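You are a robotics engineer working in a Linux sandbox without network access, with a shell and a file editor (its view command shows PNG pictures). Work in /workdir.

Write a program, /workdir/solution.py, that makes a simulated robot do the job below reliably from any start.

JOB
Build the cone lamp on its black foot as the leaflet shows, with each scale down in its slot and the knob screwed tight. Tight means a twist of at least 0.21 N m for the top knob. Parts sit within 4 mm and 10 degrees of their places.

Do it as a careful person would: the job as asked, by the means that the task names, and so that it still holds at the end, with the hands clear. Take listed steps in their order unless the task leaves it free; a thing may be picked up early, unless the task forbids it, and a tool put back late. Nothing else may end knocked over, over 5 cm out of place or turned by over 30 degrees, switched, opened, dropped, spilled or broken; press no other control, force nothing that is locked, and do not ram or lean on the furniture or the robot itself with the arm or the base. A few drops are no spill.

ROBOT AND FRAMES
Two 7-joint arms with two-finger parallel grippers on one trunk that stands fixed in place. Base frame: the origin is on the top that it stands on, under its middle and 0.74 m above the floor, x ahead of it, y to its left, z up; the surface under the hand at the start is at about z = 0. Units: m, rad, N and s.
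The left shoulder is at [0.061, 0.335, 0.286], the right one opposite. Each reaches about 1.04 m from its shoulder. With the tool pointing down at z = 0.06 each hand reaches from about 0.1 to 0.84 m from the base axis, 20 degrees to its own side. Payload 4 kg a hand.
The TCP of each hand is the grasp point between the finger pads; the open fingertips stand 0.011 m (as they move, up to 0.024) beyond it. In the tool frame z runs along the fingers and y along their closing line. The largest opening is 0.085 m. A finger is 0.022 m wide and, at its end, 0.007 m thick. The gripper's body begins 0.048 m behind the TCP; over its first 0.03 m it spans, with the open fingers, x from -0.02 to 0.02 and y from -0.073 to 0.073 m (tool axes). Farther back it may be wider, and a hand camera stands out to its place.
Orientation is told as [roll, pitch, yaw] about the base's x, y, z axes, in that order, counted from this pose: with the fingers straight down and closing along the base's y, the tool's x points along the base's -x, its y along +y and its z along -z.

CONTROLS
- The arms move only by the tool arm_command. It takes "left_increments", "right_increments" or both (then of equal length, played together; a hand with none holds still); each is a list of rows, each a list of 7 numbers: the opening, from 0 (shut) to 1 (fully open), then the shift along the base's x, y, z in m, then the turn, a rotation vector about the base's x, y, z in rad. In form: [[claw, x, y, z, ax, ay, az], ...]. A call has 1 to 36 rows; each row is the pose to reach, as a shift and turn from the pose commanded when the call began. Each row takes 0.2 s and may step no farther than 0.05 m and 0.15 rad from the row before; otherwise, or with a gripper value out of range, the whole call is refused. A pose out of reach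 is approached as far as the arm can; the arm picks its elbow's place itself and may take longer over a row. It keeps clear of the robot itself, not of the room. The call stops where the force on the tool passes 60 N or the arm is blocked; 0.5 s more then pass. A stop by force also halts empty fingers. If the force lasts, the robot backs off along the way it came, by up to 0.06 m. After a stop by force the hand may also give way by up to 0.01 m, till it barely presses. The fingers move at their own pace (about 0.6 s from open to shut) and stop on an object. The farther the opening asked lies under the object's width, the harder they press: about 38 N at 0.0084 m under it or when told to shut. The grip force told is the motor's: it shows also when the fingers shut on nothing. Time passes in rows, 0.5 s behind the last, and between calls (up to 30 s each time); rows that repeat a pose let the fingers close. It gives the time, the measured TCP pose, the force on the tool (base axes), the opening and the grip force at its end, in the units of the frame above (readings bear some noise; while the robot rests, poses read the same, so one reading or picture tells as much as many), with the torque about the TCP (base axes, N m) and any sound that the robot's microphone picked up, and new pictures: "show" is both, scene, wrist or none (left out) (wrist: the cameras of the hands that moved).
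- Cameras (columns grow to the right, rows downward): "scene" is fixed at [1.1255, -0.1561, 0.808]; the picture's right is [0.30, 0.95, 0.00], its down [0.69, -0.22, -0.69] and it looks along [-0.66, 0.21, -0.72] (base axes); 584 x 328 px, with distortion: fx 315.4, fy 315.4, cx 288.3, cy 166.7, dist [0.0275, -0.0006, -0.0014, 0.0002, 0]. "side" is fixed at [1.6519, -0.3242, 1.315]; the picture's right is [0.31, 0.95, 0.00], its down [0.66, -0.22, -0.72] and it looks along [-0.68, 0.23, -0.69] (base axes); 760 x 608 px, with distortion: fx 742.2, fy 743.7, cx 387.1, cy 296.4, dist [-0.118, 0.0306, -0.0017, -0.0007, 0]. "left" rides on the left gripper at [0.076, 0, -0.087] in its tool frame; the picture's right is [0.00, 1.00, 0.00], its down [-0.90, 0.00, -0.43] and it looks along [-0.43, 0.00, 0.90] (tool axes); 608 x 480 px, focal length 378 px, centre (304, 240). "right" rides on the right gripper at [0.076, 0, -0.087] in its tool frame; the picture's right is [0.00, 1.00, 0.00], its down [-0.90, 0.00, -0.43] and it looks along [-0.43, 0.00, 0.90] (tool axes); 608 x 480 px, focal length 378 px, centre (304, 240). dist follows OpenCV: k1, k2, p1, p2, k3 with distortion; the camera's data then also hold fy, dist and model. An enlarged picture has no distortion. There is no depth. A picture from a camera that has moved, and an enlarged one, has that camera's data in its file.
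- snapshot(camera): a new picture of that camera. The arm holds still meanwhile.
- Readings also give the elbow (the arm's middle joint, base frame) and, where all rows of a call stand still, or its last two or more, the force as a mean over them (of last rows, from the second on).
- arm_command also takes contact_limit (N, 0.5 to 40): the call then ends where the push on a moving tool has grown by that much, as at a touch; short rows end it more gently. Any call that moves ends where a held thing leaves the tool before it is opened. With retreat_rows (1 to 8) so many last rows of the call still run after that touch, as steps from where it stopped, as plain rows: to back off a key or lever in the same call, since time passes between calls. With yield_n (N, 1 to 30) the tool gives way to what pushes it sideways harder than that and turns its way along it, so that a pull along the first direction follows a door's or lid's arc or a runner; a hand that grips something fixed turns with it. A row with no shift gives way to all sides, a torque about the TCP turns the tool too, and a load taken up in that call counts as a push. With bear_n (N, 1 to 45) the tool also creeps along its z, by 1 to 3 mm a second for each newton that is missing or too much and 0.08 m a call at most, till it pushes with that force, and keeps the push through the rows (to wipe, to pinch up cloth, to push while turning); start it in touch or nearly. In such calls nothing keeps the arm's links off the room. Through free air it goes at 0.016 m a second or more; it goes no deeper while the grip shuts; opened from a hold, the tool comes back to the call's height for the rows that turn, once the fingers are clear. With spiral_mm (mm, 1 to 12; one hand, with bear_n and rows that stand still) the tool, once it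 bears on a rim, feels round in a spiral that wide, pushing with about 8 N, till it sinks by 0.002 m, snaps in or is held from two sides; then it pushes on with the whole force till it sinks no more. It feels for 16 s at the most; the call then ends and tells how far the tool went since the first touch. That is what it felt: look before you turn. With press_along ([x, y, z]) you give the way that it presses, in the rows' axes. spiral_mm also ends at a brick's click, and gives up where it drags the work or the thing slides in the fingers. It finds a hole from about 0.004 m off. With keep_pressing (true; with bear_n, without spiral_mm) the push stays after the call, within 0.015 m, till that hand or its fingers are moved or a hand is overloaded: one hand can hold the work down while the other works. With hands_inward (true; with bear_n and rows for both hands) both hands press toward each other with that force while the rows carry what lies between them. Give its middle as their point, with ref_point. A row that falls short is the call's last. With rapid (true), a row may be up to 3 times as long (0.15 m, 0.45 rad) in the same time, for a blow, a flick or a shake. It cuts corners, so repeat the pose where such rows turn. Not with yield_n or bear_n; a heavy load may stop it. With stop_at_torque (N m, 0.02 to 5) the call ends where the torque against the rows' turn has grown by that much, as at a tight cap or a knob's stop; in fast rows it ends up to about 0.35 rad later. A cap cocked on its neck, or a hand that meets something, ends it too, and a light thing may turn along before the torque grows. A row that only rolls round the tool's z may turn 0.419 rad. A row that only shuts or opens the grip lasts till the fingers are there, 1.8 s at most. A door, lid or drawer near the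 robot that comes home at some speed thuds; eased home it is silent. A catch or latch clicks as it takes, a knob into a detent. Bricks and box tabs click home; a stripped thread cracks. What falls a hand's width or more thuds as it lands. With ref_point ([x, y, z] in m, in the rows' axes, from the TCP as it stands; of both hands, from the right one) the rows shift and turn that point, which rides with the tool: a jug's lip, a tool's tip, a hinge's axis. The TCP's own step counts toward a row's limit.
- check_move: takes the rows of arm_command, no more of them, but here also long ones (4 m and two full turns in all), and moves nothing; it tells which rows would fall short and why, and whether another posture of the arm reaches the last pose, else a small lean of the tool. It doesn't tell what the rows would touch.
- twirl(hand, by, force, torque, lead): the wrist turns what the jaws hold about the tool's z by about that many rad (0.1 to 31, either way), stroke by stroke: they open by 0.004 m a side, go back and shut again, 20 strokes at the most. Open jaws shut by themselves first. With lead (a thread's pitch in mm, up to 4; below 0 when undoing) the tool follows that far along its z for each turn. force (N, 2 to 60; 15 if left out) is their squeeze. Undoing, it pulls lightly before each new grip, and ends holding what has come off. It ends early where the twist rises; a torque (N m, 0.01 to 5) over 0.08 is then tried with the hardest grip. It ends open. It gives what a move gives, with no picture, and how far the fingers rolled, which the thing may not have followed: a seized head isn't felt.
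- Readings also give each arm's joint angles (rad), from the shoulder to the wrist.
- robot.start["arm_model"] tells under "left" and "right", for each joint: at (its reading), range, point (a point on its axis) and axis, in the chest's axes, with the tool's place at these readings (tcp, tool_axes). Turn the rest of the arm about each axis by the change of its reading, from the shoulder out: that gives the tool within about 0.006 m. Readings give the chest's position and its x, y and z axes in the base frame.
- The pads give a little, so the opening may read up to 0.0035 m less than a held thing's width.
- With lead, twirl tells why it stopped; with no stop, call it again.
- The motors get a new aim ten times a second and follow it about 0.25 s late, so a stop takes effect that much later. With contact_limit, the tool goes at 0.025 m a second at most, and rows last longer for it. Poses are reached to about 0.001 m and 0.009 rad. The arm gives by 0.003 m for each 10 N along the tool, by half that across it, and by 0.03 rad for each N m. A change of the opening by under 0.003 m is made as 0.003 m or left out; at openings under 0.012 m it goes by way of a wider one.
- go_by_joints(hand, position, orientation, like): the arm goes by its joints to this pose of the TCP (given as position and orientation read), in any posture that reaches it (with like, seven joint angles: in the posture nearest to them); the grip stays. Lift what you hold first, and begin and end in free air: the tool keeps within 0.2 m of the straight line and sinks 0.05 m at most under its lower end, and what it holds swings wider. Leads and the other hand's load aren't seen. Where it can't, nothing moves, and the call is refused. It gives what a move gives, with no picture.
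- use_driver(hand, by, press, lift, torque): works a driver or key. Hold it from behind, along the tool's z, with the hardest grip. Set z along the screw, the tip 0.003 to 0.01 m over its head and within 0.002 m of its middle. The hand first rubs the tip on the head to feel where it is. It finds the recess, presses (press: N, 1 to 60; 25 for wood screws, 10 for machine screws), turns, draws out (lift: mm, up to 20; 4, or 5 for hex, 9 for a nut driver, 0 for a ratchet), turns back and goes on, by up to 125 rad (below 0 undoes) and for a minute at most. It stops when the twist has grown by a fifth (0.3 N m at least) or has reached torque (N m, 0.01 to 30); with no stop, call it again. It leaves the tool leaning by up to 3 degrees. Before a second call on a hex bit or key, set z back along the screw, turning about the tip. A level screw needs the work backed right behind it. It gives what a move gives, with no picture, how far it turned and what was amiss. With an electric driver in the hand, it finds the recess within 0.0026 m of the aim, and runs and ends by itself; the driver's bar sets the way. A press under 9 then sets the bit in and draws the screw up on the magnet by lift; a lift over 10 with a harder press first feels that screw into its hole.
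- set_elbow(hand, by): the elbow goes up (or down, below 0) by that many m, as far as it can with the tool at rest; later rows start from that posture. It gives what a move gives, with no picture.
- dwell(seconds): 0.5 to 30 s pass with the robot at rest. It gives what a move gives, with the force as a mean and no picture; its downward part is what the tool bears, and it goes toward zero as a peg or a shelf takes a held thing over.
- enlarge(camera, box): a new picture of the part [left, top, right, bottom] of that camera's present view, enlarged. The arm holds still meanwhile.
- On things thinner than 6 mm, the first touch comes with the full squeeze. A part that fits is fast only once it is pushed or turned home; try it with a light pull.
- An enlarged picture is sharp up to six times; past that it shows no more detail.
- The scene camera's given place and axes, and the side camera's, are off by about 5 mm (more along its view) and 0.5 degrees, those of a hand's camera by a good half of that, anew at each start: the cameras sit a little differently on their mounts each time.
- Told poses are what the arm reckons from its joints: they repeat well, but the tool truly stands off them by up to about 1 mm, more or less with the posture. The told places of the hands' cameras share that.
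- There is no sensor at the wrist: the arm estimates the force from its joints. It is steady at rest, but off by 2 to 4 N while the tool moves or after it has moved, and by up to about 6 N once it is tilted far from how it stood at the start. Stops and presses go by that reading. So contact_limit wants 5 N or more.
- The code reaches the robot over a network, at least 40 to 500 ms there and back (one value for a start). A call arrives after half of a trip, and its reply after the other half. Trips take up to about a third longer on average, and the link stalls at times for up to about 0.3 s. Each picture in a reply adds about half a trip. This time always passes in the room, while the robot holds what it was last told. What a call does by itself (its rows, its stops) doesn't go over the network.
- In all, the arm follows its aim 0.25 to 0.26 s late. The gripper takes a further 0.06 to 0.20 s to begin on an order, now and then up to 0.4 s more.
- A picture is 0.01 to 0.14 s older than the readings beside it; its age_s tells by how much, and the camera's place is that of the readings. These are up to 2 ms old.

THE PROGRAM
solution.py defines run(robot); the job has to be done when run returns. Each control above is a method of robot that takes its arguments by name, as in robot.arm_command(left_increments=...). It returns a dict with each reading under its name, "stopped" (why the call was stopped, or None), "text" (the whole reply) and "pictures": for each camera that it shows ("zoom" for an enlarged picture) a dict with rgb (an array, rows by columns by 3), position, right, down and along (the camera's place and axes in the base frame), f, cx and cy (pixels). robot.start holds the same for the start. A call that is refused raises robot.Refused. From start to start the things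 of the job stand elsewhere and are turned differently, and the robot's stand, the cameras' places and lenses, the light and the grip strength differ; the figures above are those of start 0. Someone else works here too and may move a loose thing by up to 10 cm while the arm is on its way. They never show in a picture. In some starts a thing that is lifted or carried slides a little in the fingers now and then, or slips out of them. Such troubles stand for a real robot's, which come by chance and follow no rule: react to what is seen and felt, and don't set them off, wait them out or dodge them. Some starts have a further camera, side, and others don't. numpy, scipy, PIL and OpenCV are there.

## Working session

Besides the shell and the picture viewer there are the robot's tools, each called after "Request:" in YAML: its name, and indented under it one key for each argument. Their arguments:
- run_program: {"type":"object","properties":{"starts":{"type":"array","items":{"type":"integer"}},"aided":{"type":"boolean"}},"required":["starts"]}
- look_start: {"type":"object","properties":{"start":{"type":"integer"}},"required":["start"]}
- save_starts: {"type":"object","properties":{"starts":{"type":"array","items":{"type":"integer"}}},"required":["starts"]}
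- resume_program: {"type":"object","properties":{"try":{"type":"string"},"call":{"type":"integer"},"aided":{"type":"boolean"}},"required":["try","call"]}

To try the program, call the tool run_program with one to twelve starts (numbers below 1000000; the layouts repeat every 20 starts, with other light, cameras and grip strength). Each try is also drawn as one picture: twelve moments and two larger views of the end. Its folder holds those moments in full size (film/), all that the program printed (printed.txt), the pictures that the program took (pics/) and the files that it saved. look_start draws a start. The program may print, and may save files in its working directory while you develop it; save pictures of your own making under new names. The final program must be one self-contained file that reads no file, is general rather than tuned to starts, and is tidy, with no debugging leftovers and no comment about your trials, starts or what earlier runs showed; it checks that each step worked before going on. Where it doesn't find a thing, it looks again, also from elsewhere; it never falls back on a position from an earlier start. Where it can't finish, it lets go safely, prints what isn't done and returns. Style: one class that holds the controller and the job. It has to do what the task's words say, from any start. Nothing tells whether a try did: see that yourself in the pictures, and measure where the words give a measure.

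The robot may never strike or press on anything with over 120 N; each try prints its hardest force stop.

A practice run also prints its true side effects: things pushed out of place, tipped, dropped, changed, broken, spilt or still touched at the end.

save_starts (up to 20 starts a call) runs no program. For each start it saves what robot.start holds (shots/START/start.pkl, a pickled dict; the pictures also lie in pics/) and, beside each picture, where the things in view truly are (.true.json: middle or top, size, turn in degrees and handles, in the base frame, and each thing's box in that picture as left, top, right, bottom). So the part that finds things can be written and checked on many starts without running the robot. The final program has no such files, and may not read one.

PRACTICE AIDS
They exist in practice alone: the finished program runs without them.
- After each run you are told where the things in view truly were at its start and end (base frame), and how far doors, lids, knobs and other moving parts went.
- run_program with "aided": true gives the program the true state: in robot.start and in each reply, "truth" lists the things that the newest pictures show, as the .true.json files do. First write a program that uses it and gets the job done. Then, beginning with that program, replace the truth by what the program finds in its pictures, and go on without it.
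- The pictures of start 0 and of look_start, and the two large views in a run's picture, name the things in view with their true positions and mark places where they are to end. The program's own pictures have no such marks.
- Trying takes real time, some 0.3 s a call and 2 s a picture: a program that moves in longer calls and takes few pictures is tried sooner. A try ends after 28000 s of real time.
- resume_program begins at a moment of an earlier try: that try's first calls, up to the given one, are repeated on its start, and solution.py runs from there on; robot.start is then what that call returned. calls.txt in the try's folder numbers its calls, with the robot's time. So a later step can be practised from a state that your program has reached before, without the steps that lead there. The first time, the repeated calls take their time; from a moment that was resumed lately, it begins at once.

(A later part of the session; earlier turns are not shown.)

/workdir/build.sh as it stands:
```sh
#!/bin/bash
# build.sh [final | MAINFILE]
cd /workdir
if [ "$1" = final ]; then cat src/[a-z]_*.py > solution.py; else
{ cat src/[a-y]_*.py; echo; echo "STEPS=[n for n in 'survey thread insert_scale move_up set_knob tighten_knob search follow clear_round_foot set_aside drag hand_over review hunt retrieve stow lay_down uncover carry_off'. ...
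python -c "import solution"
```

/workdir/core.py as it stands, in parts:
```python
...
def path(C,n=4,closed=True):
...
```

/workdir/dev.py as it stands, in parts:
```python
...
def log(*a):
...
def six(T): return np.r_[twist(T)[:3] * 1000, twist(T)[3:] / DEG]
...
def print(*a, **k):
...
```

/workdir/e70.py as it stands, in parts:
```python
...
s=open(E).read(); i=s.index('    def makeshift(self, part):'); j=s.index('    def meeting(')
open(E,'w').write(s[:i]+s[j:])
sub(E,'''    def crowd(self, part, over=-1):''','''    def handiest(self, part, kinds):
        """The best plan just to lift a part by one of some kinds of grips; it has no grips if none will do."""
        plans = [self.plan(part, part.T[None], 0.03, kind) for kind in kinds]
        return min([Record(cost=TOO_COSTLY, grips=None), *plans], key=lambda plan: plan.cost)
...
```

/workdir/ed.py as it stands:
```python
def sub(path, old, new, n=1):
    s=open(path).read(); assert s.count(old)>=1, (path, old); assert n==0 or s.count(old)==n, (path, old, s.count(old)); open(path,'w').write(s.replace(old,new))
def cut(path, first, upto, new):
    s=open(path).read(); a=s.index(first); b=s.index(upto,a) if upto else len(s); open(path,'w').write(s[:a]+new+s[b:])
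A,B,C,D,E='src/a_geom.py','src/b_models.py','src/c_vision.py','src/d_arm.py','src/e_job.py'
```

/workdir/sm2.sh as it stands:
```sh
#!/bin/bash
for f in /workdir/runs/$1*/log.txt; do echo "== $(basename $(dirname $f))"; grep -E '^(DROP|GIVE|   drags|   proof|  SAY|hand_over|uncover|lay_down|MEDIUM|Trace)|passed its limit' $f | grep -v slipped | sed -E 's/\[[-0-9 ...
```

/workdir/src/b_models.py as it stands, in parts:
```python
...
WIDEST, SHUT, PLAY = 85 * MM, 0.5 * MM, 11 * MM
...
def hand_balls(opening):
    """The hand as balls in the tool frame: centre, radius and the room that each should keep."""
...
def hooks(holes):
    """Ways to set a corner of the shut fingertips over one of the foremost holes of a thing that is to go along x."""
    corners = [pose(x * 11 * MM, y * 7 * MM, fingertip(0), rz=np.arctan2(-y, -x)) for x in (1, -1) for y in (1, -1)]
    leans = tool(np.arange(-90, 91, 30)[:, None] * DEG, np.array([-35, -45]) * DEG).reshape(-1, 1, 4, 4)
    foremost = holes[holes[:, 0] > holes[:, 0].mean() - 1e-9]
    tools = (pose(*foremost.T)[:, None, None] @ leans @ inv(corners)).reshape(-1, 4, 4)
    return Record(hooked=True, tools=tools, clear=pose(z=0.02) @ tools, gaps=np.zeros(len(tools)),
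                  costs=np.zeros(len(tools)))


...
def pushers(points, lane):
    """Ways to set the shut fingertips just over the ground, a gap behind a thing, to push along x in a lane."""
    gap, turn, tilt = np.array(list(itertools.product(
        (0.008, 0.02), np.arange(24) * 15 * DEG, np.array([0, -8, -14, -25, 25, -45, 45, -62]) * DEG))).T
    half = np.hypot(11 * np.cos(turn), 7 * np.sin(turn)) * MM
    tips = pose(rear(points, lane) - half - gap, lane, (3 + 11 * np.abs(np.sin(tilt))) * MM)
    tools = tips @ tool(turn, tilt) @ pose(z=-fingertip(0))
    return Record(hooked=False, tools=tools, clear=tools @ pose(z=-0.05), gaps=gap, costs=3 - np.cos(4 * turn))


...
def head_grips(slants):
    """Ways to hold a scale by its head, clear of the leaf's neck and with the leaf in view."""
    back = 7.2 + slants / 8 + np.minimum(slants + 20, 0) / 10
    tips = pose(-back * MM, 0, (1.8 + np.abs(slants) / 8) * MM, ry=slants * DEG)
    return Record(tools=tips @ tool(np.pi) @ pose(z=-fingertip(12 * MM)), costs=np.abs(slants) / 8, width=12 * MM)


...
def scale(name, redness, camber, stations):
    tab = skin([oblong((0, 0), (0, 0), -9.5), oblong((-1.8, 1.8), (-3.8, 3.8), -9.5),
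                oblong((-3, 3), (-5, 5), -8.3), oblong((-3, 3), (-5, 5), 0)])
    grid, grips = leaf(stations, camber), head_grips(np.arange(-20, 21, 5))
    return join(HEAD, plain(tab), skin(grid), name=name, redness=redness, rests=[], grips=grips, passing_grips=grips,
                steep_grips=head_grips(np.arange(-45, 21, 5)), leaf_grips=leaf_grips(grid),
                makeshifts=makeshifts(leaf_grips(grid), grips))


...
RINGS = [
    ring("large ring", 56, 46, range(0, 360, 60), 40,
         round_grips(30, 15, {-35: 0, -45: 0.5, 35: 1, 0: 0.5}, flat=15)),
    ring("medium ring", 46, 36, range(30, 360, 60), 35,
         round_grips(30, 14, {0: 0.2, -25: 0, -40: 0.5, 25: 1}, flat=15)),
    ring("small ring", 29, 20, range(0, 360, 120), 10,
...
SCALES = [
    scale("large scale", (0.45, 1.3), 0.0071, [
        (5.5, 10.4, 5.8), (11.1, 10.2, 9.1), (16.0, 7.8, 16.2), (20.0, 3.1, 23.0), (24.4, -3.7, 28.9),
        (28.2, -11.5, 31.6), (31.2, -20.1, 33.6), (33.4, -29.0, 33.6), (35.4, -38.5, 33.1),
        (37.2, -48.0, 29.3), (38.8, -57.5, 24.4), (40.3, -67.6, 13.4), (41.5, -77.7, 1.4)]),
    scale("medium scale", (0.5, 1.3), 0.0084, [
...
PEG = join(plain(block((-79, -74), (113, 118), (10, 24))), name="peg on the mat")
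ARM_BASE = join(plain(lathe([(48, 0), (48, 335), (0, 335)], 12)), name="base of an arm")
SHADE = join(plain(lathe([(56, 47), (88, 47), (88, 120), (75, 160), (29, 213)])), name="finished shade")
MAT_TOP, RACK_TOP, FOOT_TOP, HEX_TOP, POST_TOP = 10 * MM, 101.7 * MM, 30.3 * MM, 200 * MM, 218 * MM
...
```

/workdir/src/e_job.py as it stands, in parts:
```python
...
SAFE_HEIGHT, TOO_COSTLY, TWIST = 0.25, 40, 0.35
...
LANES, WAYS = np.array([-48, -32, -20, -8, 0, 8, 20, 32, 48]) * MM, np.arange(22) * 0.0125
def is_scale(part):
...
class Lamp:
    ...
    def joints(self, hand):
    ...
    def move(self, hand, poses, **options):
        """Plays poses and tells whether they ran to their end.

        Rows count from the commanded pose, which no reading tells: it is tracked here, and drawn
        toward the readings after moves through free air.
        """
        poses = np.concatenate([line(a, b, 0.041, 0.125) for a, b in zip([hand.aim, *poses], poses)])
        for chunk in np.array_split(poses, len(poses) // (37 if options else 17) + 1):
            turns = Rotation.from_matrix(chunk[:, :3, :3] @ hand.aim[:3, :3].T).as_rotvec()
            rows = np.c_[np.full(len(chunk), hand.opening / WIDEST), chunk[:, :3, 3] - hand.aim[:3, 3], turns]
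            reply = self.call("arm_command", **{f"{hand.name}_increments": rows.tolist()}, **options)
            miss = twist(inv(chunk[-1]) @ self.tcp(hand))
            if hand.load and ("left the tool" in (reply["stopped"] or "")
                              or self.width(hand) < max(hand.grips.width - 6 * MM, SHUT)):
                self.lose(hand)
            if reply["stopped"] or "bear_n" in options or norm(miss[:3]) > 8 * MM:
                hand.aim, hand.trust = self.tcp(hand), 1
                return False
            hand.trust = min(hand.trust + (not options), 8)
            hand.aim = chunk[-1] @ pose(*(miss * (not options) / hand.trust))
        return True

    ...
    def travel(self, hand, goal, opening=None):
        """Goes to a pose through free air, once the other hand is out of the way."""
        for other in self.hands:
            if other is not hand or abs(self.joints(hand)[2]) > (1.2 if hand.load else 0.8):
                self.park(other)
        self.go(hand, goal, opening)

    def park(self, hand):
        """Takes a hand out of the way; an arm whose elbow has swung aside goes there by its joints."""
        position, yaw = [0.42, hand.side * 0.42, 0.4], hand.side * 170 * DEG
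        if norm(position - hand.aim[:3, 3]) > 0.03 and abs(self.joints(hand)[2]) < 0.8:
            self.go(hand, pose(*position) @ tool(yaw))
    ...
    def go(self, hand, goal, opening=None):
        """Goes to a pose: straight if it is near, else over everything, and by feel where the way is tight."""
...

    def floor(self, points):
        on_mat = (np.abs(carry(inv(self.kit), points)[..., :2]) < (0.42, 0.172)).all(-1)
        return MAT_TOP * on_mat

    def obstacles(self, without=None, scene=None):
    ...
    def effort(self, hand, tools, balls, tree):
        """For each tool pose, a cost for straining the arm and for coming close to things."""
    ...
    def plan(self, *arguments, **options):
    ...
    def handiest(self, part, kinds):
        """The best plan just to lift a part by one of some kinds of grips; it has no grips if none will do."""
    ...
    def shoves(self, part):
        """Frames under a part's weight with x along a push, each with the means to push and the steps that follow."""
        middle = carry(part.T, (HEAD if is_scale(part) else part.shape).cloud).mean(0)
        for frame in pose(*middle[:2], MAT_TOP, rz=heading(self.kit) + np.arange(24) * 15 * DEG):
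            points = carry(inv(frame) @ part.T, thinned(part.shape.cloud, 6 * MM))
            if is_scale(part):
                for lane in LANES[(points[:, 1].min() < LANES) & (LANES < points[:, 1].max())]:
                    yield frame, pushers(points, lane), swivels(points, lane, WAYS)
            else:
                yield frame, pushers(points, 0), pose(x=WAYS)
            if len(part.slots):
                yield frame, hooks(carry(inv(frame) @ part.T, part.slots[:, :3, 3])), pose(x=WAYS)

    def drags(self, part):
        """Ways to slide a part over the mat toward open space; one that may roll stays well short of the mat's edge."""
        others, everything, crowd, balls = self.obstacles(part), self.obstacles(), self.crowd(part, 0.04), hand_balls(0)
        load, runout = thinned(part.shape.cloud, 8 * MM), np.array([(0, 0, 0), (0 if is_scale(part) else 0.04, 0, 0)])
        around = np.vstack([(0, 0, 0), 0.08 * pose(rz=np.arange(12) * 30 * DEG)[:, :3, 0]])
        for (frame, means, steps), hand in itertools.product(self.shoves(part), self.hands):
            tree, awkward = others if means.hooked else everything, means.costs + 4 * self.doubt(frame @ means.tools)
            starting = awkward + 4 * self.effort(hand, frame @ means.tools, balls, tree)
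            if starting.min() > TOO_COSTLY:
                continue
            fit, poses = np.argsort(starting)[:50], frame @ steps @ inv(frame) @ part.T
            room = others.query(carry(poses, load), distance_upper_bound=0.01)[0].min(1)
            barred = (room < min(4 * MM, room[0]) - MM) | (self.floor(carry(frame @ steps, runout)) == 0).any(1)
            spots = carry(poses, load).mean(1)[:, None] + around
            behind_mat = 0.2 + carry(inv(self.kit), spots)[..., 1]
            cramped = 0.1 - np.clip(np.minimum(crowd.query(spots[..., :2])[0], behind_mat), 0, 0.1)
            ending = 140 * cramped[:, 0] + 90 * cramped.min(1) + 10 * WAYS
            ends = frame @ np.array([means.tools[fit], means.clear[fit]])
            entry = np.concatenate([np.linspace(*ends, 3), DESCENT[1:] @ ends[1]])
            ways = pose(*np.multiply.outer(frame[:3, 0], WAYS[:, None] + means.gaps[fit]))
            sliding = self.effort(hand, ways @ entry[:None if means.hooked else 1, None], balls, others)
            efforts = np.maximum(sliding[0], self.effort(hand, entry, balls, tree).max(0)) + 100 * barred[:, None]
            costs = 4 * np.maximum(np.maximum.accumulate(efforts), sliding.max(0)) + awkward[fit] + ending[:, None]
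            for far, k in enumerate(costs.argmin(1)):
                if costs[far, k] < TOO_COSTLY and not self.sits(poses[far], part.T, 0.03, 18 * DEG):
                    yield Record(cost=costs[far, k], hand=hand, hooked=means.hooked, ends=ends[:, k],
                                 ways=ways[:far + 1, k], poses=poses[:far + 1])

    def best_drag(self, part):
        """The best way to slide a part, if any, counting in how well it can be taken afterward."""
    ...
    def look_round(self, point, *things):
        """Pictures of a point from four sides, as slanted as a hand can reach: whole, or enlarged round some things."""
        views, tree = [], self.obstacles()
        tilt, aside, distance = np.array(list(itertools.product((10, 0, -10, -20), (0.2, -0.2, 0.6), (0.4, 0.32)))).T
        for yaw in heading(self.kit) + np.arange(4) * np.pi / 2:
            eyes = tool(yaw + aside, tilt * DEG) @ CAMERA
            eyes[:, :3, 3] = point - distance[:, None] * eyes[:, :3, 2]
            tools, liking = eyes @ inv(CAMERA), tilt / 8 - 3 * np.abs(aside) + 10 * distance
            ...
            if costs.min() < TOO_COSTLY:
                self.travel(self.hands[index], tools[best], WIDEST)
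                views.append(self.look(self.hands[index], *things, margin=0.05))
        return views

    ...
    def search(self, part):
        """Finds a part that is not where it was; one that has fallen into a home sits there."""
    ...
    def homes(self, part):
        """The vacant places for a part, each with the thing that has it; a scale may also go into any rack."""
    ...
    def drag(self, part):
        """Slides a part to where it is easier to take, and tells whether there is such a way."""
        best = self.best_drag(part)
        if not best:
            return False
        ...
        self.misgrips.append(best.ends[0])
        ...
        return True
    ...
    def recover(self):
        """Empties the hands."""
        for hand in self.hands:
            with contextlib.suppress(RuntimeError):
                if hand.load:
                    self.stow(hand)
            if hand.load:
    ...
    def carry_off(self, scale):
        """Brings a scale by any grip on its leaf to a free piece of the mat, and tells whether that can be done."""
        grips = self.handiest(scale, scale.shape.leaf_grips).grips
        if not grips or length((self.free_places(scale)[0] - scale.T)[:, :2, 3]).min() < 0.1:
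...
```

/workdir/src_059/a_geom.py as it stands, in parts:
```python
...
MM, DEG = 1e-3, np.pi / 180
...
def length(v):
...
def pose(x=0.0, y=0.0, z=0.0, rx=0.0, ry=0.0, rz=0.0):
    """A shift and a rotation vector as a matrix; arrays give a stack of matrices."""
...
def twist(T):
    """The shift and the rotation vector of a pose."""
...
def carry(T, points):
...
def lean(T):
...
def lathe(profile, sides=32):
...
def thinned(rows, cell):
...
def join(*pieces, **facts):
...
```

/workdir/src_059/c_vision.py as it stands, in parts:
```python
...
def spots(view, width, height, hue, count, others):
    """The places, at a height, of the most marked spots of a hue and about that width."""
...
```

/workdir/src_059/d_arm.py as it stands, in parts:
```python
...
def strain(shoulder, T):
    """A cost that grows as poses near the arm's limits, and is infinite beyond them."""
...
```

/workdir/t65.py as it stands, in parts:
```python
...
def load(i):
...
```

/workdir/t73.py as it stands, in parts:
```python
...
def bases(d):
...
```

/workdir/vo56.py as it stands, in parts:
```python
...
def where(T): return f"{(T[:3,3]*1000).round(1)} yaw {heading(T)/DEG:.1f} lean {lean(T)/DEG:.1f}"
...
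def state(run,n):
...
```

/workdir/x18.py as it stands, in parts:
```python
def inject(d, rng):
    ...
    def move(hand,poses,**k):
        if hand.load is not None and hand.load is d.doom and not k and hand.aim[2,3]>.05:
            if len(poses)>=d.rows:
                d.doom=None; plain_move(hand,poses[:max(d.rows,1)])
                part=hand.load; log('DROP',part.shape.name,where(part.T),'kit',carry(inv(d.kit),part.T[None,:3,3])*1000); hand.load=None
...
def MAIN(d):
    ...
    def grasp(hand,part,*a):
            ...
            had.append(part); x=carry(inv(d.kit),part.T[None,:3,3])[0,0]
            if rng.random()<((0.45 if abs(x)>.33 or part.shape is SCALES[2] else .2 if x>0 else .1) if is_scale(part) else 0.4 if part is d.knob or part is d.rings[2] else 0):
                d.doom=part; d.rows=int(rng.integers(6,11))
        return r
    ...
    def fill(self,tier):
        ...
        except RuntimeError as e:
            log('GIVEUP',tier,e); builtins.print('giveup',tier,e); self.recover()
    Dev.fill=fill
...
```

```bash
cd /workdir && cat > t75.py <<'E'
import glob,numpy as np
flips=[];calm=[]
for f in sorted(glob.glob('runs/0[456]*/joints.txt')):
    last={}
    tw={int(l.split()[0]) for l in open(f.replace('joints.txt','calls.txt')) if 'twirl' in l}
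    for l in open(f):
        p=l.split(); n=int(p[0]); q=np.array(p[2:9],float); h=last.setdefault(p[1],[])
        if h and abs(h[-1][2])<1.2<abs(q[2]) and n-1 not in tw: flips.append((f[5:17],n,p[1][0],[tuple(x[1:3].round(1).tolist()) for x in h[-4:]+[q]]))
        h.append(q)
print(len(flips))
for r in flips[-45:]: print(*r)
E
python t75.py | cut -c1-110
```

```text
77
054_start209 746 r [(0.4, -0.2), (0.5, -0.2), (0.5, -0.2), (0.6, 1.2), (0.6, 1.2)]
057_start241 436 l [(0.3, -1.0), (0.3, -1.0), (0.2, -1.2), (-0.3, -1.0), (0.4, -1.3)]
057_start243 526 l [(-0.4, 0.6), (-0.4, 0.6), (-0.4, 0.6), (-0.2, 1.0), (0.3, 1.4)]
057_start243 572 l [(0.6, -0.4), (0.6, -0.4), (0.6, -0.4), (0.4, -0.8), (0.4, -1.5)]
057_start243 598 l [(0.8, -1.2), (0.8, -1.2), (0.8, -1.2), (0.8, -1.2), (0.8, -1.2)]
057_start243 1022 l [(-0.0, 0.4), (-0.0, 0.4), (-0.0, 0.4), (0.0, 0.7), (0.2, 1.2)]
057_start244 809 l [(-0.6, -0.8), (-0.6, -0.8), (-0.6, -0.8), (-0.4, -0.9), (-0.2, -1.3)]
057_start245 362 l [(0.6, -0.6), (0.6, -0.6), (0.5, -0.6), (0.3, -1.0), (0.4, -1.9)]
057_start245 368 l [(0.4, -1.4), (0.4, -1.4), (0.4, -1.2), (0.4, -1.2), (0.4, -1.2)]
057_start246 495 l [(0.6, -0.4), (0.6, -0.4), (0.6, -0.4), (0.4, -0.8), (0.3, -1.3)]
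057_start246 512 l [(0.2, -0.9), (0.2, -0.9), (0.2, -0.9), (0.5, -1.1), (0.8, -1.3)]
057_start247 492 l [(0.7, -0.7), (0.7, -0.7), (0.7, -0.7), (0.6, -0.7), (0.5, -1.3)]
059_start240 513 l [(-0.8, 0.6), (-0.8, 0.6), (-0.8, 0.6), (-0.3, 1.2), (0.5, 1.4)]
059_start240 1759 l [(0.8, -0.8), (0.3, -1.2), (0.3, -1.2), (0.3, -1.2), (0.3, -1.2)]
059_start241 646 l [(-0.4, -0.6), (-0.3, -0.7), (-0.1, -0.8), (0.1, -1.1), (0.4, -1.3)]
059_start242 751 l [(-0.5, 0.8), (-0.5, 0.8), (-0.5, 0.8), (-0.3, 1.1), (0.3, 1.5)]
059_start245 539 l [(-0.5, -0.8), (-0.4, -0.9), (-0.2, -1.0), (0.0, -1.1), (0.3, -1.4)]
059_start245 767 l [(0.2, 0.7), (0.2, 0.7), (0.2, 0.7), (0.2, 1.1), (0.3, 1.4)]
059_start246 370 l [(0.2, -0.8), (0.1, -0.9), (-0.2, -0.8), (0.3, -1.1), (0.7, -1.2)]
059_start246 380 l [(0.9, -1.2), (0.9, -1.2), (0.9, -1.2), (0.8, -1.2), (0.8, -1.2)]
059_start246 650 l [(-0.5, -0.8), (-0.5, -0.7), (-0.3, -0.9), (-0.1, -1.0), (0.2, -1.3)]
059_start246 1136 l [(-0.6, -0.8), (-0.6, -0.8), (-0.6, -0.8), (-0.4, -1.0), (-0.1, -1.7)]
059_start247 415 r [(0.2, -0.5), (0.3, -0.9), (0.4, -1.2), (0.4, -1.2), (0.4, -1.2)]
059_start247 765 l [(-0.5, -0.8), (-0.5, -0.7), (-0.3, -0.8), (-0.1, -1.0), (0.2, -1.2)]
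060_start248 510 l [(-0.2, 0.3), (0.3, 0.8), (0.3, 0.8), (0.3, 0.8), (0.3, 1.3)]
060_start248 973 l [(-0.8, -0.6), (-0.8, -0.6), (-0.8, -0.6), (-0.5, -0.9), (-0.3, -1.5)]
060_start248 1039 l [(-0.1, -0.7), (-0.1, -0.7), (0.1, -0.8), (0.3, -1.0), (0.6, -1.2)]
060_start248 1079 l [(-0.1, -0.6), (0.1, -0.7), (0.3, -0.9), (0.5, -1.1), (0.8, -1.2)]
060_start249 874 l [(-0.4, 0.6), (-0.4, 0.7), (-0.4, 0.7), (-0.4, 0.7), (0.4, 1.4)]
060_start249 1213 l [(-0.6, -0.6), (-0.6, -0.6), (-0.6, -0.6), (-0.3, -0.9), (0.1, -1.2)]
060_start249 1313 l [(-0.3, -0.6), (-0.1, -0.8), (0.1, -1.0), (0.4, -1.2), (0.6, -1.3)]
060_start249 1373 l [(-0.4, -0.6), (-0.2, -0.8), (0.0, -0.9), (0.3, -1.2), (0.6, -1.3)]
060_start250 1143 l [(0.1, 0.2), (-0.3, 0.4), (-0.3, 0.4), (-0.3, 0.4), (-0.2, 1.3)]
060_start250 1681 l [(0.1, 0.8), (-0.4, 0.7), (-0.4, 0.7), (-0.4, 0.7), (-1.0, 1.9)]
060_start251 591 l [(-0.3, 0.2), (-0.3, 0.2), (-0.3, 0.2), (-0.3, 0.2), (-0.6, -1.2)]
060_start253 788 l [(-0.5, -0.7), (-0.5, -0.7), (-0.5, -0.7), (-0.2, -1.1), (0.3, -1.3)]
060_start253 943 l [(-0.6, -0.6), (-0.6, -0.6), (-0.3, -0.9), (0.1, -1.2), (0.5, -1.3)]
060_start253 1008 l [(-0.5, -0.7), (-0.5, -0.7), (-0.2, -0.9), (0.2, -1.1), (0.5, -1.3)]
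060_start253 1073 l [(-0.5, -0.6), (-0.5, -0.6), (-0.2, -0.8), (0.1, -1.0), (0.5, -1.2)]
060_start253 1134 l [(-0.5, -0.7), (-0.5, -0.7), (-0.2, -0.9), (0.1, -1.1), (0.5, -1.2)]
060_start257 483 l [(0.1, 0.1), (0.2, 0.3), (0.2, 0.3), (0.2, 0.3), (0.3, -2.8)]
060_start257 1118 l [(-0.4, -0.5), (-0.2, -0.6), (0.0, -0.8), (0.2, -1.0), (0.5, -1.2)]
060_start257 1250 l [(-0.2, -0.6), (0.0, -0.7), (0.2, -0.9), (0.5, -1.1), (0.7, -1.2)]
060_start257 1480 l [(-0.2, -0.6), (-0.0, -0.7), (0.2, -0.9), (0.5, -1.1), (0.7, -1.3)]
060_start257 1776 r [(0.5, -0.3), (0.5, -0.3), (0.5, -0.3), (0.6, 1.2), (0.6, 1.2)]
```

```bash
cd /workdir && cat > e71.py <<'EOF'
from ed import *
sub(B,'lathe([(48, 0), (48, 335), (0, 335)], 12)','lathe([(50, 0), (50, 230), (66, 240), (66, 335), (0, 350)], 12)')
sub(E,'''norm(miss[:3]) > 8 * MM:''','''norm(miss[:3]) > 8 * MM or norm(miss[3:]) > 0.045:''')
sub(E,'''        self.go(hand, goal, opening)

    def park''','''        self.go(hand, goal, opening)
        if not hand.load and abs(self.joints(hand)[2]) > 1.4:
            self.park(hand)
            self.go(hand, goal, opening)

    def park''')
sub(E,'''                self.travel(self.hands[index], tools[best], WIDEST)
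                views.append''','''                with contextlib.suppress(RuntimeError):
                    self.travel(self.hands[index], tools[best], WIDEST)
                views.append''')
EOF
python e71.py; cat > t76.py <<'E'
from t73 import *
run='060_start250'; L=open(f'runs/{run}/log.txt').read()
n=int(re.findall(r'retrieve medium scale #(\d+)',L)[-1]); d=state(run,n); s=[s for s in d.scales[1] if not s.seat][0]
slot=d.racks[1].T@d.racks[1].slots; slot=slot[length((slot-s.T)[:,:3,3]).argmin()]; H=inv(slot)@s.T; print(six(H))
g=s.shape.steep_grips; G=s.T@g.tools; b=hand_balls(g.width+PLAY)
for h in d.hands:
    print(h.name,strain(h.shoulder,G).round(1)); print(d.effort(h,G,b,d.obstacles()).round(1))
for k in (0,2,5):
    c=carry(G[k],b[:,:3]); 
    for t in d.things:
        gap=cKDTree(carry(t.T,t.shape.cloud)).query(c)[0]-b[:,3]; i=(gap/b[:,4]).argmin()
        if gap[i]<b[i,4]: print(k,t.shape.name,t is s,(b[i]*1000).round(),round(gap[i]*1000,1))
print(d.handiest(s,[g]).cost, d.plan(s,np.array([b.T@p for b,p in d.homes(s)]),.02,g).cost)
E
python t76.py
```

```text
[ 5.54  0.62  5.22 -2.87 50.67  0.95]
left [inf inf inf inf inf inf inf inf inf inf inf inf inf inf]
[inf inf inf inf inf inf inf inf inf inf inf inf inf inf]
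right [inf inf inf inf inf inf inf inf inf inf inf inf inf inf]
[inf inf inf inf inf inf inf inf inf inf inf inf inf inf]
0 base of an arm False [  95.   12. -108.   15.   10.] -0.0
2 base of an arm False [  95.   12. -108.   15.   10.] 1.4
5 base of an arm False [   0.    0. -250.   46.   15.] -30.4
40 inf
```

```bash
cd /workdir && cat > t77.py <<'E'
from t73 import *
import multiprocessing as mp
def job(a):
    run,tier,low=a; L=open(f'runs/{run}/log.txt').read(); n=int(re.search(r'insert_scale '+RINGS[tier].name+r' #(\d+)',L)[1]); out=[]
    for k in range(len(RINGS[tier].slots)):
        row=''
        for pitch in (0,10,20,30,40,50,60,70):
            d=state(run,n); d.misgrips=[]; bases(d); s=d.scales[tier][k]; s.seat=None
            s.T=s.T@pose(pitch/9*MM,0,min(pitch/4,5.3)*MM,ry=pitch*DEG); g=head_grips(np.arange(low,21,5))
            if d.plan(s,np.array([b.T@p for b,p in d.homes(s)]),.02,g).cost<TOO_COSTLY: row+='.'
            elif d.handiest(s,s.shape.makeshifts).grips: row+='m'
            elif d.handiest(s,[g]).grips: row+='h'
            elif d.handiest(s,s.shape.leaf_grips).grips: row+='c'
            else: row+='X'
        out.append(row)
    return a,' '.join(out)
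if __name__=='__main__':
    with mp.Pool(2) as p:
        for r in p.imap(job,[(r,t,l) for r in ('052_start160','052_start172') for t in range(3) for l in (-45,-65)]): print(*r)
E
python t77.py; python t73.py | head -4
```

```text
('052_start160', 0, -45) ........ ........ ........ ........ ......XX ....XXXX
('052_start160', 0, -65) ........ ........ ........ ........ ........ ......XX
('052_start160', 1, -45) ......XX .....XXX .....XXX ........ ........ ........
('052_start160', 1, -65) .......X ......XX .......X ........ ........ ........
('052_start160', 2, -45) .......X .......X ........
('052_start160', 2, -65) ........ ........ ........
('052_start172', 0, -45) ........ ........ ........ ........ .......X .....XXX
('052_start172', 0, -65) ........ ........ ........ ........ ........ .......X
('052_start172', 1, -45) .....XXX .....XXX .....XXX ........ ........ ........
('052_start172', 1, -65) .......X ......XX ......XX ........ ........ ........
('052_start172', 2, -45) .......X .......X ........
('052_start172', 2, -65) ........ ........ ........
052_start160 0 [['0.1l', '0.4l'], ['1.5l', '1.8l'], ['1.6r', '1.8l'], ['0.9l', '1.2l'], ['0.6l', '0.9l'], ['0.1l', '0.4l']] 0.3
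052_start160 1 [['0.1l', '0.4l'], ['1.5l', '1.8l'], ['1.6r', '1.8l'], ['0.9l', '1.2l'], ['0.6l', '0.9l'], ['0.1l', '0.4l']] 0.3
052_start172 0 [['0.7l', '1.1l'], ['1.6r', '2.6r'], ['1.9l', '2.2l'], ['1.2l', '1.5l'], ['0.8l', '1.1l'], ['0.2l', '0.5l']] 0.3
052_start172 1 [['0.7l', '1.1l'], ['1.6r', '2.6r'], ['1.9l', '2.2l'], ['1.2l', '1.5l'], ['0.8l', '1.1l'], ['0.2l', '0.5l']] 0.3
```

```bash
cd /workdir && cat > e72.py <<'EOF'
from ed import *
sub(B,'back = 7.2 + slants / 8 + np.minimum(slants + 20, 0) / 10','back = np.interp(slants, (-60, -20, 20), (-4.3, 4.7, 9.7))')
sub(B,'np.arange(-45, 21, 5)','np.arange(-75, 21, 5)')
sub(E,'''        """Brings a scale by any grip on its leaf to a free piece of the mat, and tells whether that can be done."""
        grips = self.handiest(scale, scale.shape.leaf_grips).grips''','''        """Brings a scale by any grip to a free piece of the mat, and tells whether that can be done."""
        grips = self.handiest(scale, [scale.shape.steep_grips, *scale.shape.leaf_grips]).grips''')
sub(E,'''    def floor(self, points):
        on_mat = (np.abs(carry(inv(self.kit), points)[..., :2]) < (0.42, 0.172)).all(-1)
        return MAT_TOP * on_mat
''','''    def off_mat(self, points):
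        return (np.abs(carry(inv(self.kit), points)[..., :2]) - (0.42, 0.172)).max(-1, initial=0)

    def floor(self, points):
        return MAT_TOP * (self.off_mat(points) == 0)
''')
sub(E,'''        for frame in pose(*middle[:2], MAT_TOP, rz=''','''        for frame in pose(*middle[:2], self.floor(middle), rz=''')
sub(E,'''            barred = (room < min(4 * MM, room[0]) - MM) | (self.floor(carry(frame @ steps, runout)) == 0).any(1)
''','''            astray = self.off_mat(carry(frame @ steps, runout))
            barred = (room < min(4 * MM, room[0]) - MM) | (astray.max(1) > astray[0, 0])
''')
sub(E,'''"""Ways to slide a part over the mat toward open space; one that may roll stays well short of the mat's edge."""''','''"""Ways to slide a part toward open space, not away from the mat; one that may roll stops short of its edge."""''')
sub(E,'''        best = self.best_drag(part)
''','''        best = part.T[2, 3] < 0.09 and self.best_drag(part)
''')
EOF
python e72.py; cat > t78.py <<'E'
from t73 import *
import multiprocessing as mp, collections
def rests():
    if os.path.exists('rests.pkl'): return pickle.load(open('rests.pkl','rb'))
    R=collections.defaultdict(dict)
    for f in glob.glob('runs/0[56]*/state*.pkl'):
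        if f[5:8] not in('057','059','060'): continue
        d=state(f.split('/')[1],int(f.split('state')[-1][:-4]))
        for s in sum(getattr(d,'scales',[]),[]):
            if not s.seat and s.seen and s.T[2,3]<.03:
                for l in (70,90,141,178):
                    if abs(lean(s.T)/DEG-l)<4.5: R[s.shape.name][l]=pose(0,0,0,*twist(s.T)[3:])
    pickle.dump(R,open('rests.pkl','wb')); return R
R=rests()
def chain(d,s):
    out=''
    for k in range(3):
        if d.plan(s,np.array([b.T@p for b,p in d.homes(s)]),.02,s.shape.steep_grips).cost<TOO_COSTLY or d.handiest(s,s.shape.makeshifts).grips: return out+'.'
        if d.handiest(s,[s.shape.steep_grips,*s.shape.leaf_grips]).grips: return out+'c'
        b=d.best_drag(s)
        if not b: return out+'X'
        s.T=b.poses[-1]; out+='p'
    return out+'X'
REG={'left':(1,(-.53,-.39),(-.13,.13)),'right':(0,(.39,.55),(-.13,.13)),'small':(2,(-.14,-.05),(-.13,.13)),'gap':(1,(-.30,-.2),(-.12,.12))}
def job(a):
    reg,i=a; tier,xs,ys=REG[reg]; rng=np.random.default_rng(i); run='052_start160'
    n=int(re.findall(r'insert_scale '+RINGS[tier].name+r' #(\d+)',open(f'runs/{run}/log.txt').read())[-1]); d=state(run,n); d.misgrips=[]; bases(d)
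    s=[s for s in d.scales[tier] if s.seat is not d.rings[tier]][0]; s.seat=None
    while 1:
        l=rng.choice([70,70,90,141,141,178]); T=R[s.shape.name].get(l)
        if T is None: continue
        x,y,yaw=rng.uniform(*xs),rng.uniform(*ys),rng.uniform(0,6.28); T=d.kit@pose(x,y,rz=yaw)@T; c=carry(T,s.shape.cloud); s.T=pose(z=(d.floor(c)-c[:,2]).max())@T
        if d.obstacles(s).query(carry(s.T,s.shape.cloud))[0].min()>2*MM and norm(s.T[:2,3]-d.hands[0].shoulder[:2])>.05: break
    K=inv(d.kit)@s.T; m=carry(K,s.shape.cloud).mean(0)-K[:3,3]
    return f"{x*1000:.0f},{y*1000:.0f}/l{l}/{np.arctan2(m[1],m[0])/DEG:.0f}",chain(d,s)
if __name__=='__main__':
    with mp.Pool(2) as p:
        for reg in sys.argv[2:]:
            t=time.time(); r=p.map(job,[(reg,i) for i in range(int(sys.argv[1]))],1)
            print(reg,round(time.time()-t),dict(collections.Counter(c for _,c in r)),' '.join(a+':'+c for a,c in r if 'X' in c),flush=True)
E
timeout 570 python t78.py 40 left right
```

```text
left 256 {'.': 17, 'p.': 12, 'pp.': 1, 'ppX': 1, 'pppX': 3, 'pX': 1, 'X': 5} -445,-108/l141/65:ppX -473,19/l90/-13:pppX -454,25/l90/89:pppX -416,13/l90/33:pX -512,-125/l70/-158:X -470,-106/l70/-87:X -435,-120/l178/170:X -408,-67/l70/-66:pppX -437,-112/l70/-47:X -454,-95/l178/-99:X
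```

```bash
cd /workdir; timeout 575 python t78.py 24 right small
```

```text
right 441 {'.': 13, 'pppX': 7, 'p.': 4} 438,82/l70/139:pppX 487,72/l70/4:pppX 470,26/l70/117:pppX 448,53/l70/56:pppX 464,-98/l70/-66:pppX 487,55/l70/138:pppX 493,-97/l70/147:pppX
```

```bash
cd /workdir && for s in 254 248; do awk '/^DROP small scale/{f=1} f' runs/060_start$s/log.txt | grep -E '^   (drags|proof)|feel' | sed -E 's/small scale \[[^]]*\]//; s/ M \[.*//; s/ +/ /g; s/moved [0-9.]+//' | awk '/feel/{ if (p>0) {printf " {%s %s}", $3, substr($0,index($0,"F [")); p--}; next} /drags/{p=2} {printf "%s%s", (/proof/?"\n":""), $0}' | head -10 | cut -c1-220; echo; done
```

```text
 proof yaw 176.9 lean 90.1 kit [[ -15.2 -147.9 15.2]]  0.67 drags 23r way [32. -0.] tilt 25 to [ -15. -145.] yaw -162 {True F [ 0.1 0.3 -0.5]} {True F [0.6 0.4 0.1]}
 proof yaw -56.1 lean 70.5 kit [[ -11.6 -148.8 14.4]]  0.67 drags 16r way [-32. 0.] tilt 45 to [ -13. -152.] yaw -86 {True F [-0.4 0.1 1.8]} {True F [0.3 0.4 1. ]}
 proof yaw -56.0 lean 70.5 kit [[ -11.7 -148.7 14.7]]  0.66 drags 17r way [-32. 0.] tilt 45 to [ -13. -152.] yaw -86 {True F [0.3 0.3 1.9]} {True F [ 3. -0.4 -0.1]}
 proof yaw -55.8 lean 70.4 kit [[ -11.6 -148.8 14.5]]  0.67 drags 19r way [-20. 0.] tilt 25 to [ -13. -152.] yaw -80 {True F [0.8 0. 1.1]} {True F [ 2.5 -0.6 0.3]}
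 proof yaw -56.6 lean 70.5 kit [[ -11.7 -148.6 14.7]]  0.68 drags 23r way [-17. -29.] tilt 62 to [ -15. -154.] yaw -105 {True F [ 2.6 -0.9 -0.5]} {True F [1.2 1.1 1.4]}
 proof yaw -56.5 lean 70.4 kit [[ -11.6 -148.5 14.4]]  0.67 drags 24r way [ 44. -12.] tilt 25 to [ 25. -158.] yaw -56 {True F [2.4 0. 1.4]} {True F [-0.6 1.5 0.4]}
 proof yaw -26.6 lean 70.6 kit [[ 19. -148. 14.8]]  0.64 drags 15r way [ -0. -33.] tilt 45 to [ 18. -154.] yaw -75 {True F [ 1.9 0.1 -0.4]} {True F [ 1.9 1.4 -1.7]}
 proof yaw -27.2 lean 70.5 kit [[ 18.8 -148. 14.7]]  0.64 drags 16r way [-45. 0.] tilt 25 to [ 18. -155.] yaw -78 {True F [ 1.5 0.5 -0.9]} {True F [ 0.9 -1.4 0.3]}
 proof yaw -41.0 lean 70.5 kit [[ 10.2 -148.7 14.5]]  0.64 drags 16r way [ -8. -31.] tilt 45 to [ 10. -152.] yaw -65 {True F [1.4 1.1 2. ]} {True F [ 1.5 2.6 -0.1]}


 proof yaw 89.2 lean 145.2 kit [[-80.3 -45.7 25.4]]  0.67 drags 19l way [ -0. -32.] tilt 45 to [-81. -47.] yaw 113 {True F [-0.9 -0.1 1.1]} {True F [-1.4 0.6 0.8]}
 proof yaw 93.7 lean 144.9 kit [[-78.7 -51.3 26. ]]  0.66 drags 20l way [ -0. -32.] tilt 45 to [-80. -52.] yaw 115 {True F [-1.1 0.3 0.8]} {True F [-1.4 0.7 2.2]}
 proof yaw 97.4 lean 144.8 kit [[-76.8 -56. 25.9]]  0.66 drags 22l way [-10. -18.] tilt 45 to [-77. -57.] yaw 115 {True F [-1.3 0.6 1.4]} {True F [2.2 1. 1.5]}
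 proof yaw 102.8 lean 144.8 kit [[-77. -56.2 25.7]]  0.65 drags 31r way [ -0. -32.] tilt 0 to [-78. -57.] yaw 121 {True F [-1. 0.4 1.7]} {True F [-0.2 -0.3 0.8]}
 proof yaw 113.8 lean 144.5 kit [[-68.8 -64.3 26. ]]  0.69 drags 39l way [-10. -18.] tilt 62 to [-69. -65.] yaw 132 {True F [-1. 1. 1.8]} {True F [-0.6 0.5 2.4]}
 proof yaw 114.5 lean 144.7 kit [[-68.7 -64.3 25.6]]  0.68 drags none
 proof yaw 114.6 lean 144.2 kit [[-68.5 -64.3 26.5]]  0.67 drags none
 proof yaw 115.0 lean 144.6 kit [[-68.4 -64.4 26. ]]  0.66 drags none
 proof yaw 114.8 lean 144.3 kit [[-68.6 -64.3 26.1]]  0.69 drags none
```

```bash
cd /workdir && cat > e73.py <<'EOF'
from ed import *
sub(B,'''    return Record(hooked=True, tools=tools, clear=pose(z=0.02) @ tools, gaps=np.zeros(len(tools)),
                  costs=np.zeros(len(tools)))''','''    return Record(hooked=True, tools=tools, clear=pose(z=0.02) @ tools, costs=np.zeros(len(tools)))''')
sub(B,'''clear=tools @ pose(z=-0.05), gaps=gap, costs=3 - np.cos(4 * turn))
''','''clear=tools @ pose(z=-0.05), costs=3 - np.cos(4 * turn))


def free_run(tools, points):
    """How far the shut fingers go along x from some poses before they meet one of some points; 1 m if never."""
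    balls = hand_balls(0)
    tips, radii = np.hsplit(balls[balls[:, 2] > -0.02, :4], [3])
    offsets = points - carry(tools, tips)[:, :, None]
    return np.where(length(offsets[..., 1:]) < radii, offsets[..., 0] - radii, 1).min((1, 2))
''')
sub(E,'''            ways = pose(*np.multiply.outer(frame[:3, 0], WAYS[:, None] + means.gaps[fit]))
''','''            gaps = free_run(means.tools[fit], carry(inv(frame) @ part.T, load)) * (not means.hooked)
            ways = pose(*np.multiply.outer(frame[:3, 0], WAYS[:, None] + gaps))
''')
sub(E,'''            costs = 4 * np.maximum(np.maximum.accumulate(efforts), sliding.max(0)) + awkward[fit] + ending[:, None]
            for far, k in enumerate(costs.argmin(1)):
''','''            costs = 4 * np.maximum(np.maximum.accumulate(efforts), sliding.max(0)) + ending[:, None]
            costs += awkward[fit] + 300 * np.maximum(gaps - 0.03, 0)
            for far, k in enumerate(costs.argmin(1)[2:], 2):
''')
sub(E,'''        load, runout = thinned(part.shape.cloud, 8 * MM),''','''        load, runout = thinned(part.shape.cloud, 6 * MM),''')
sub(E,'''            ending = 140 * cramped[:, 0] + 90 * cramped.min(1) + 10 * WAYS
''','''            remote = np.maximum(np.min([length(spots[:, 0, :2] - h.shoulder[:2]) for h in self.hands], 0) - 0.7, 0)
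            ending = 140 * cramped[:, 0] + 90 * cramped.min(1) + 10 * WAYS + 60 * remote
''')
EOF
python e73.py; (python t78.py 30 small gap right > o78.txt 2>&1 &) ; sleep 575; cat o78.txt
```

```text
small 472 {'pp.': 3, 'p.': 13, '.': 9, 'pX': 1, 'X': 2, 'ppX': 1, 'pppX': 1} -109,-34/l90/-114:pX -117,-82/l90/-179:X -109,-70/l70/-160:ppX -97,-98/l141/-173:pppX -112,-98/l70/75:X
```

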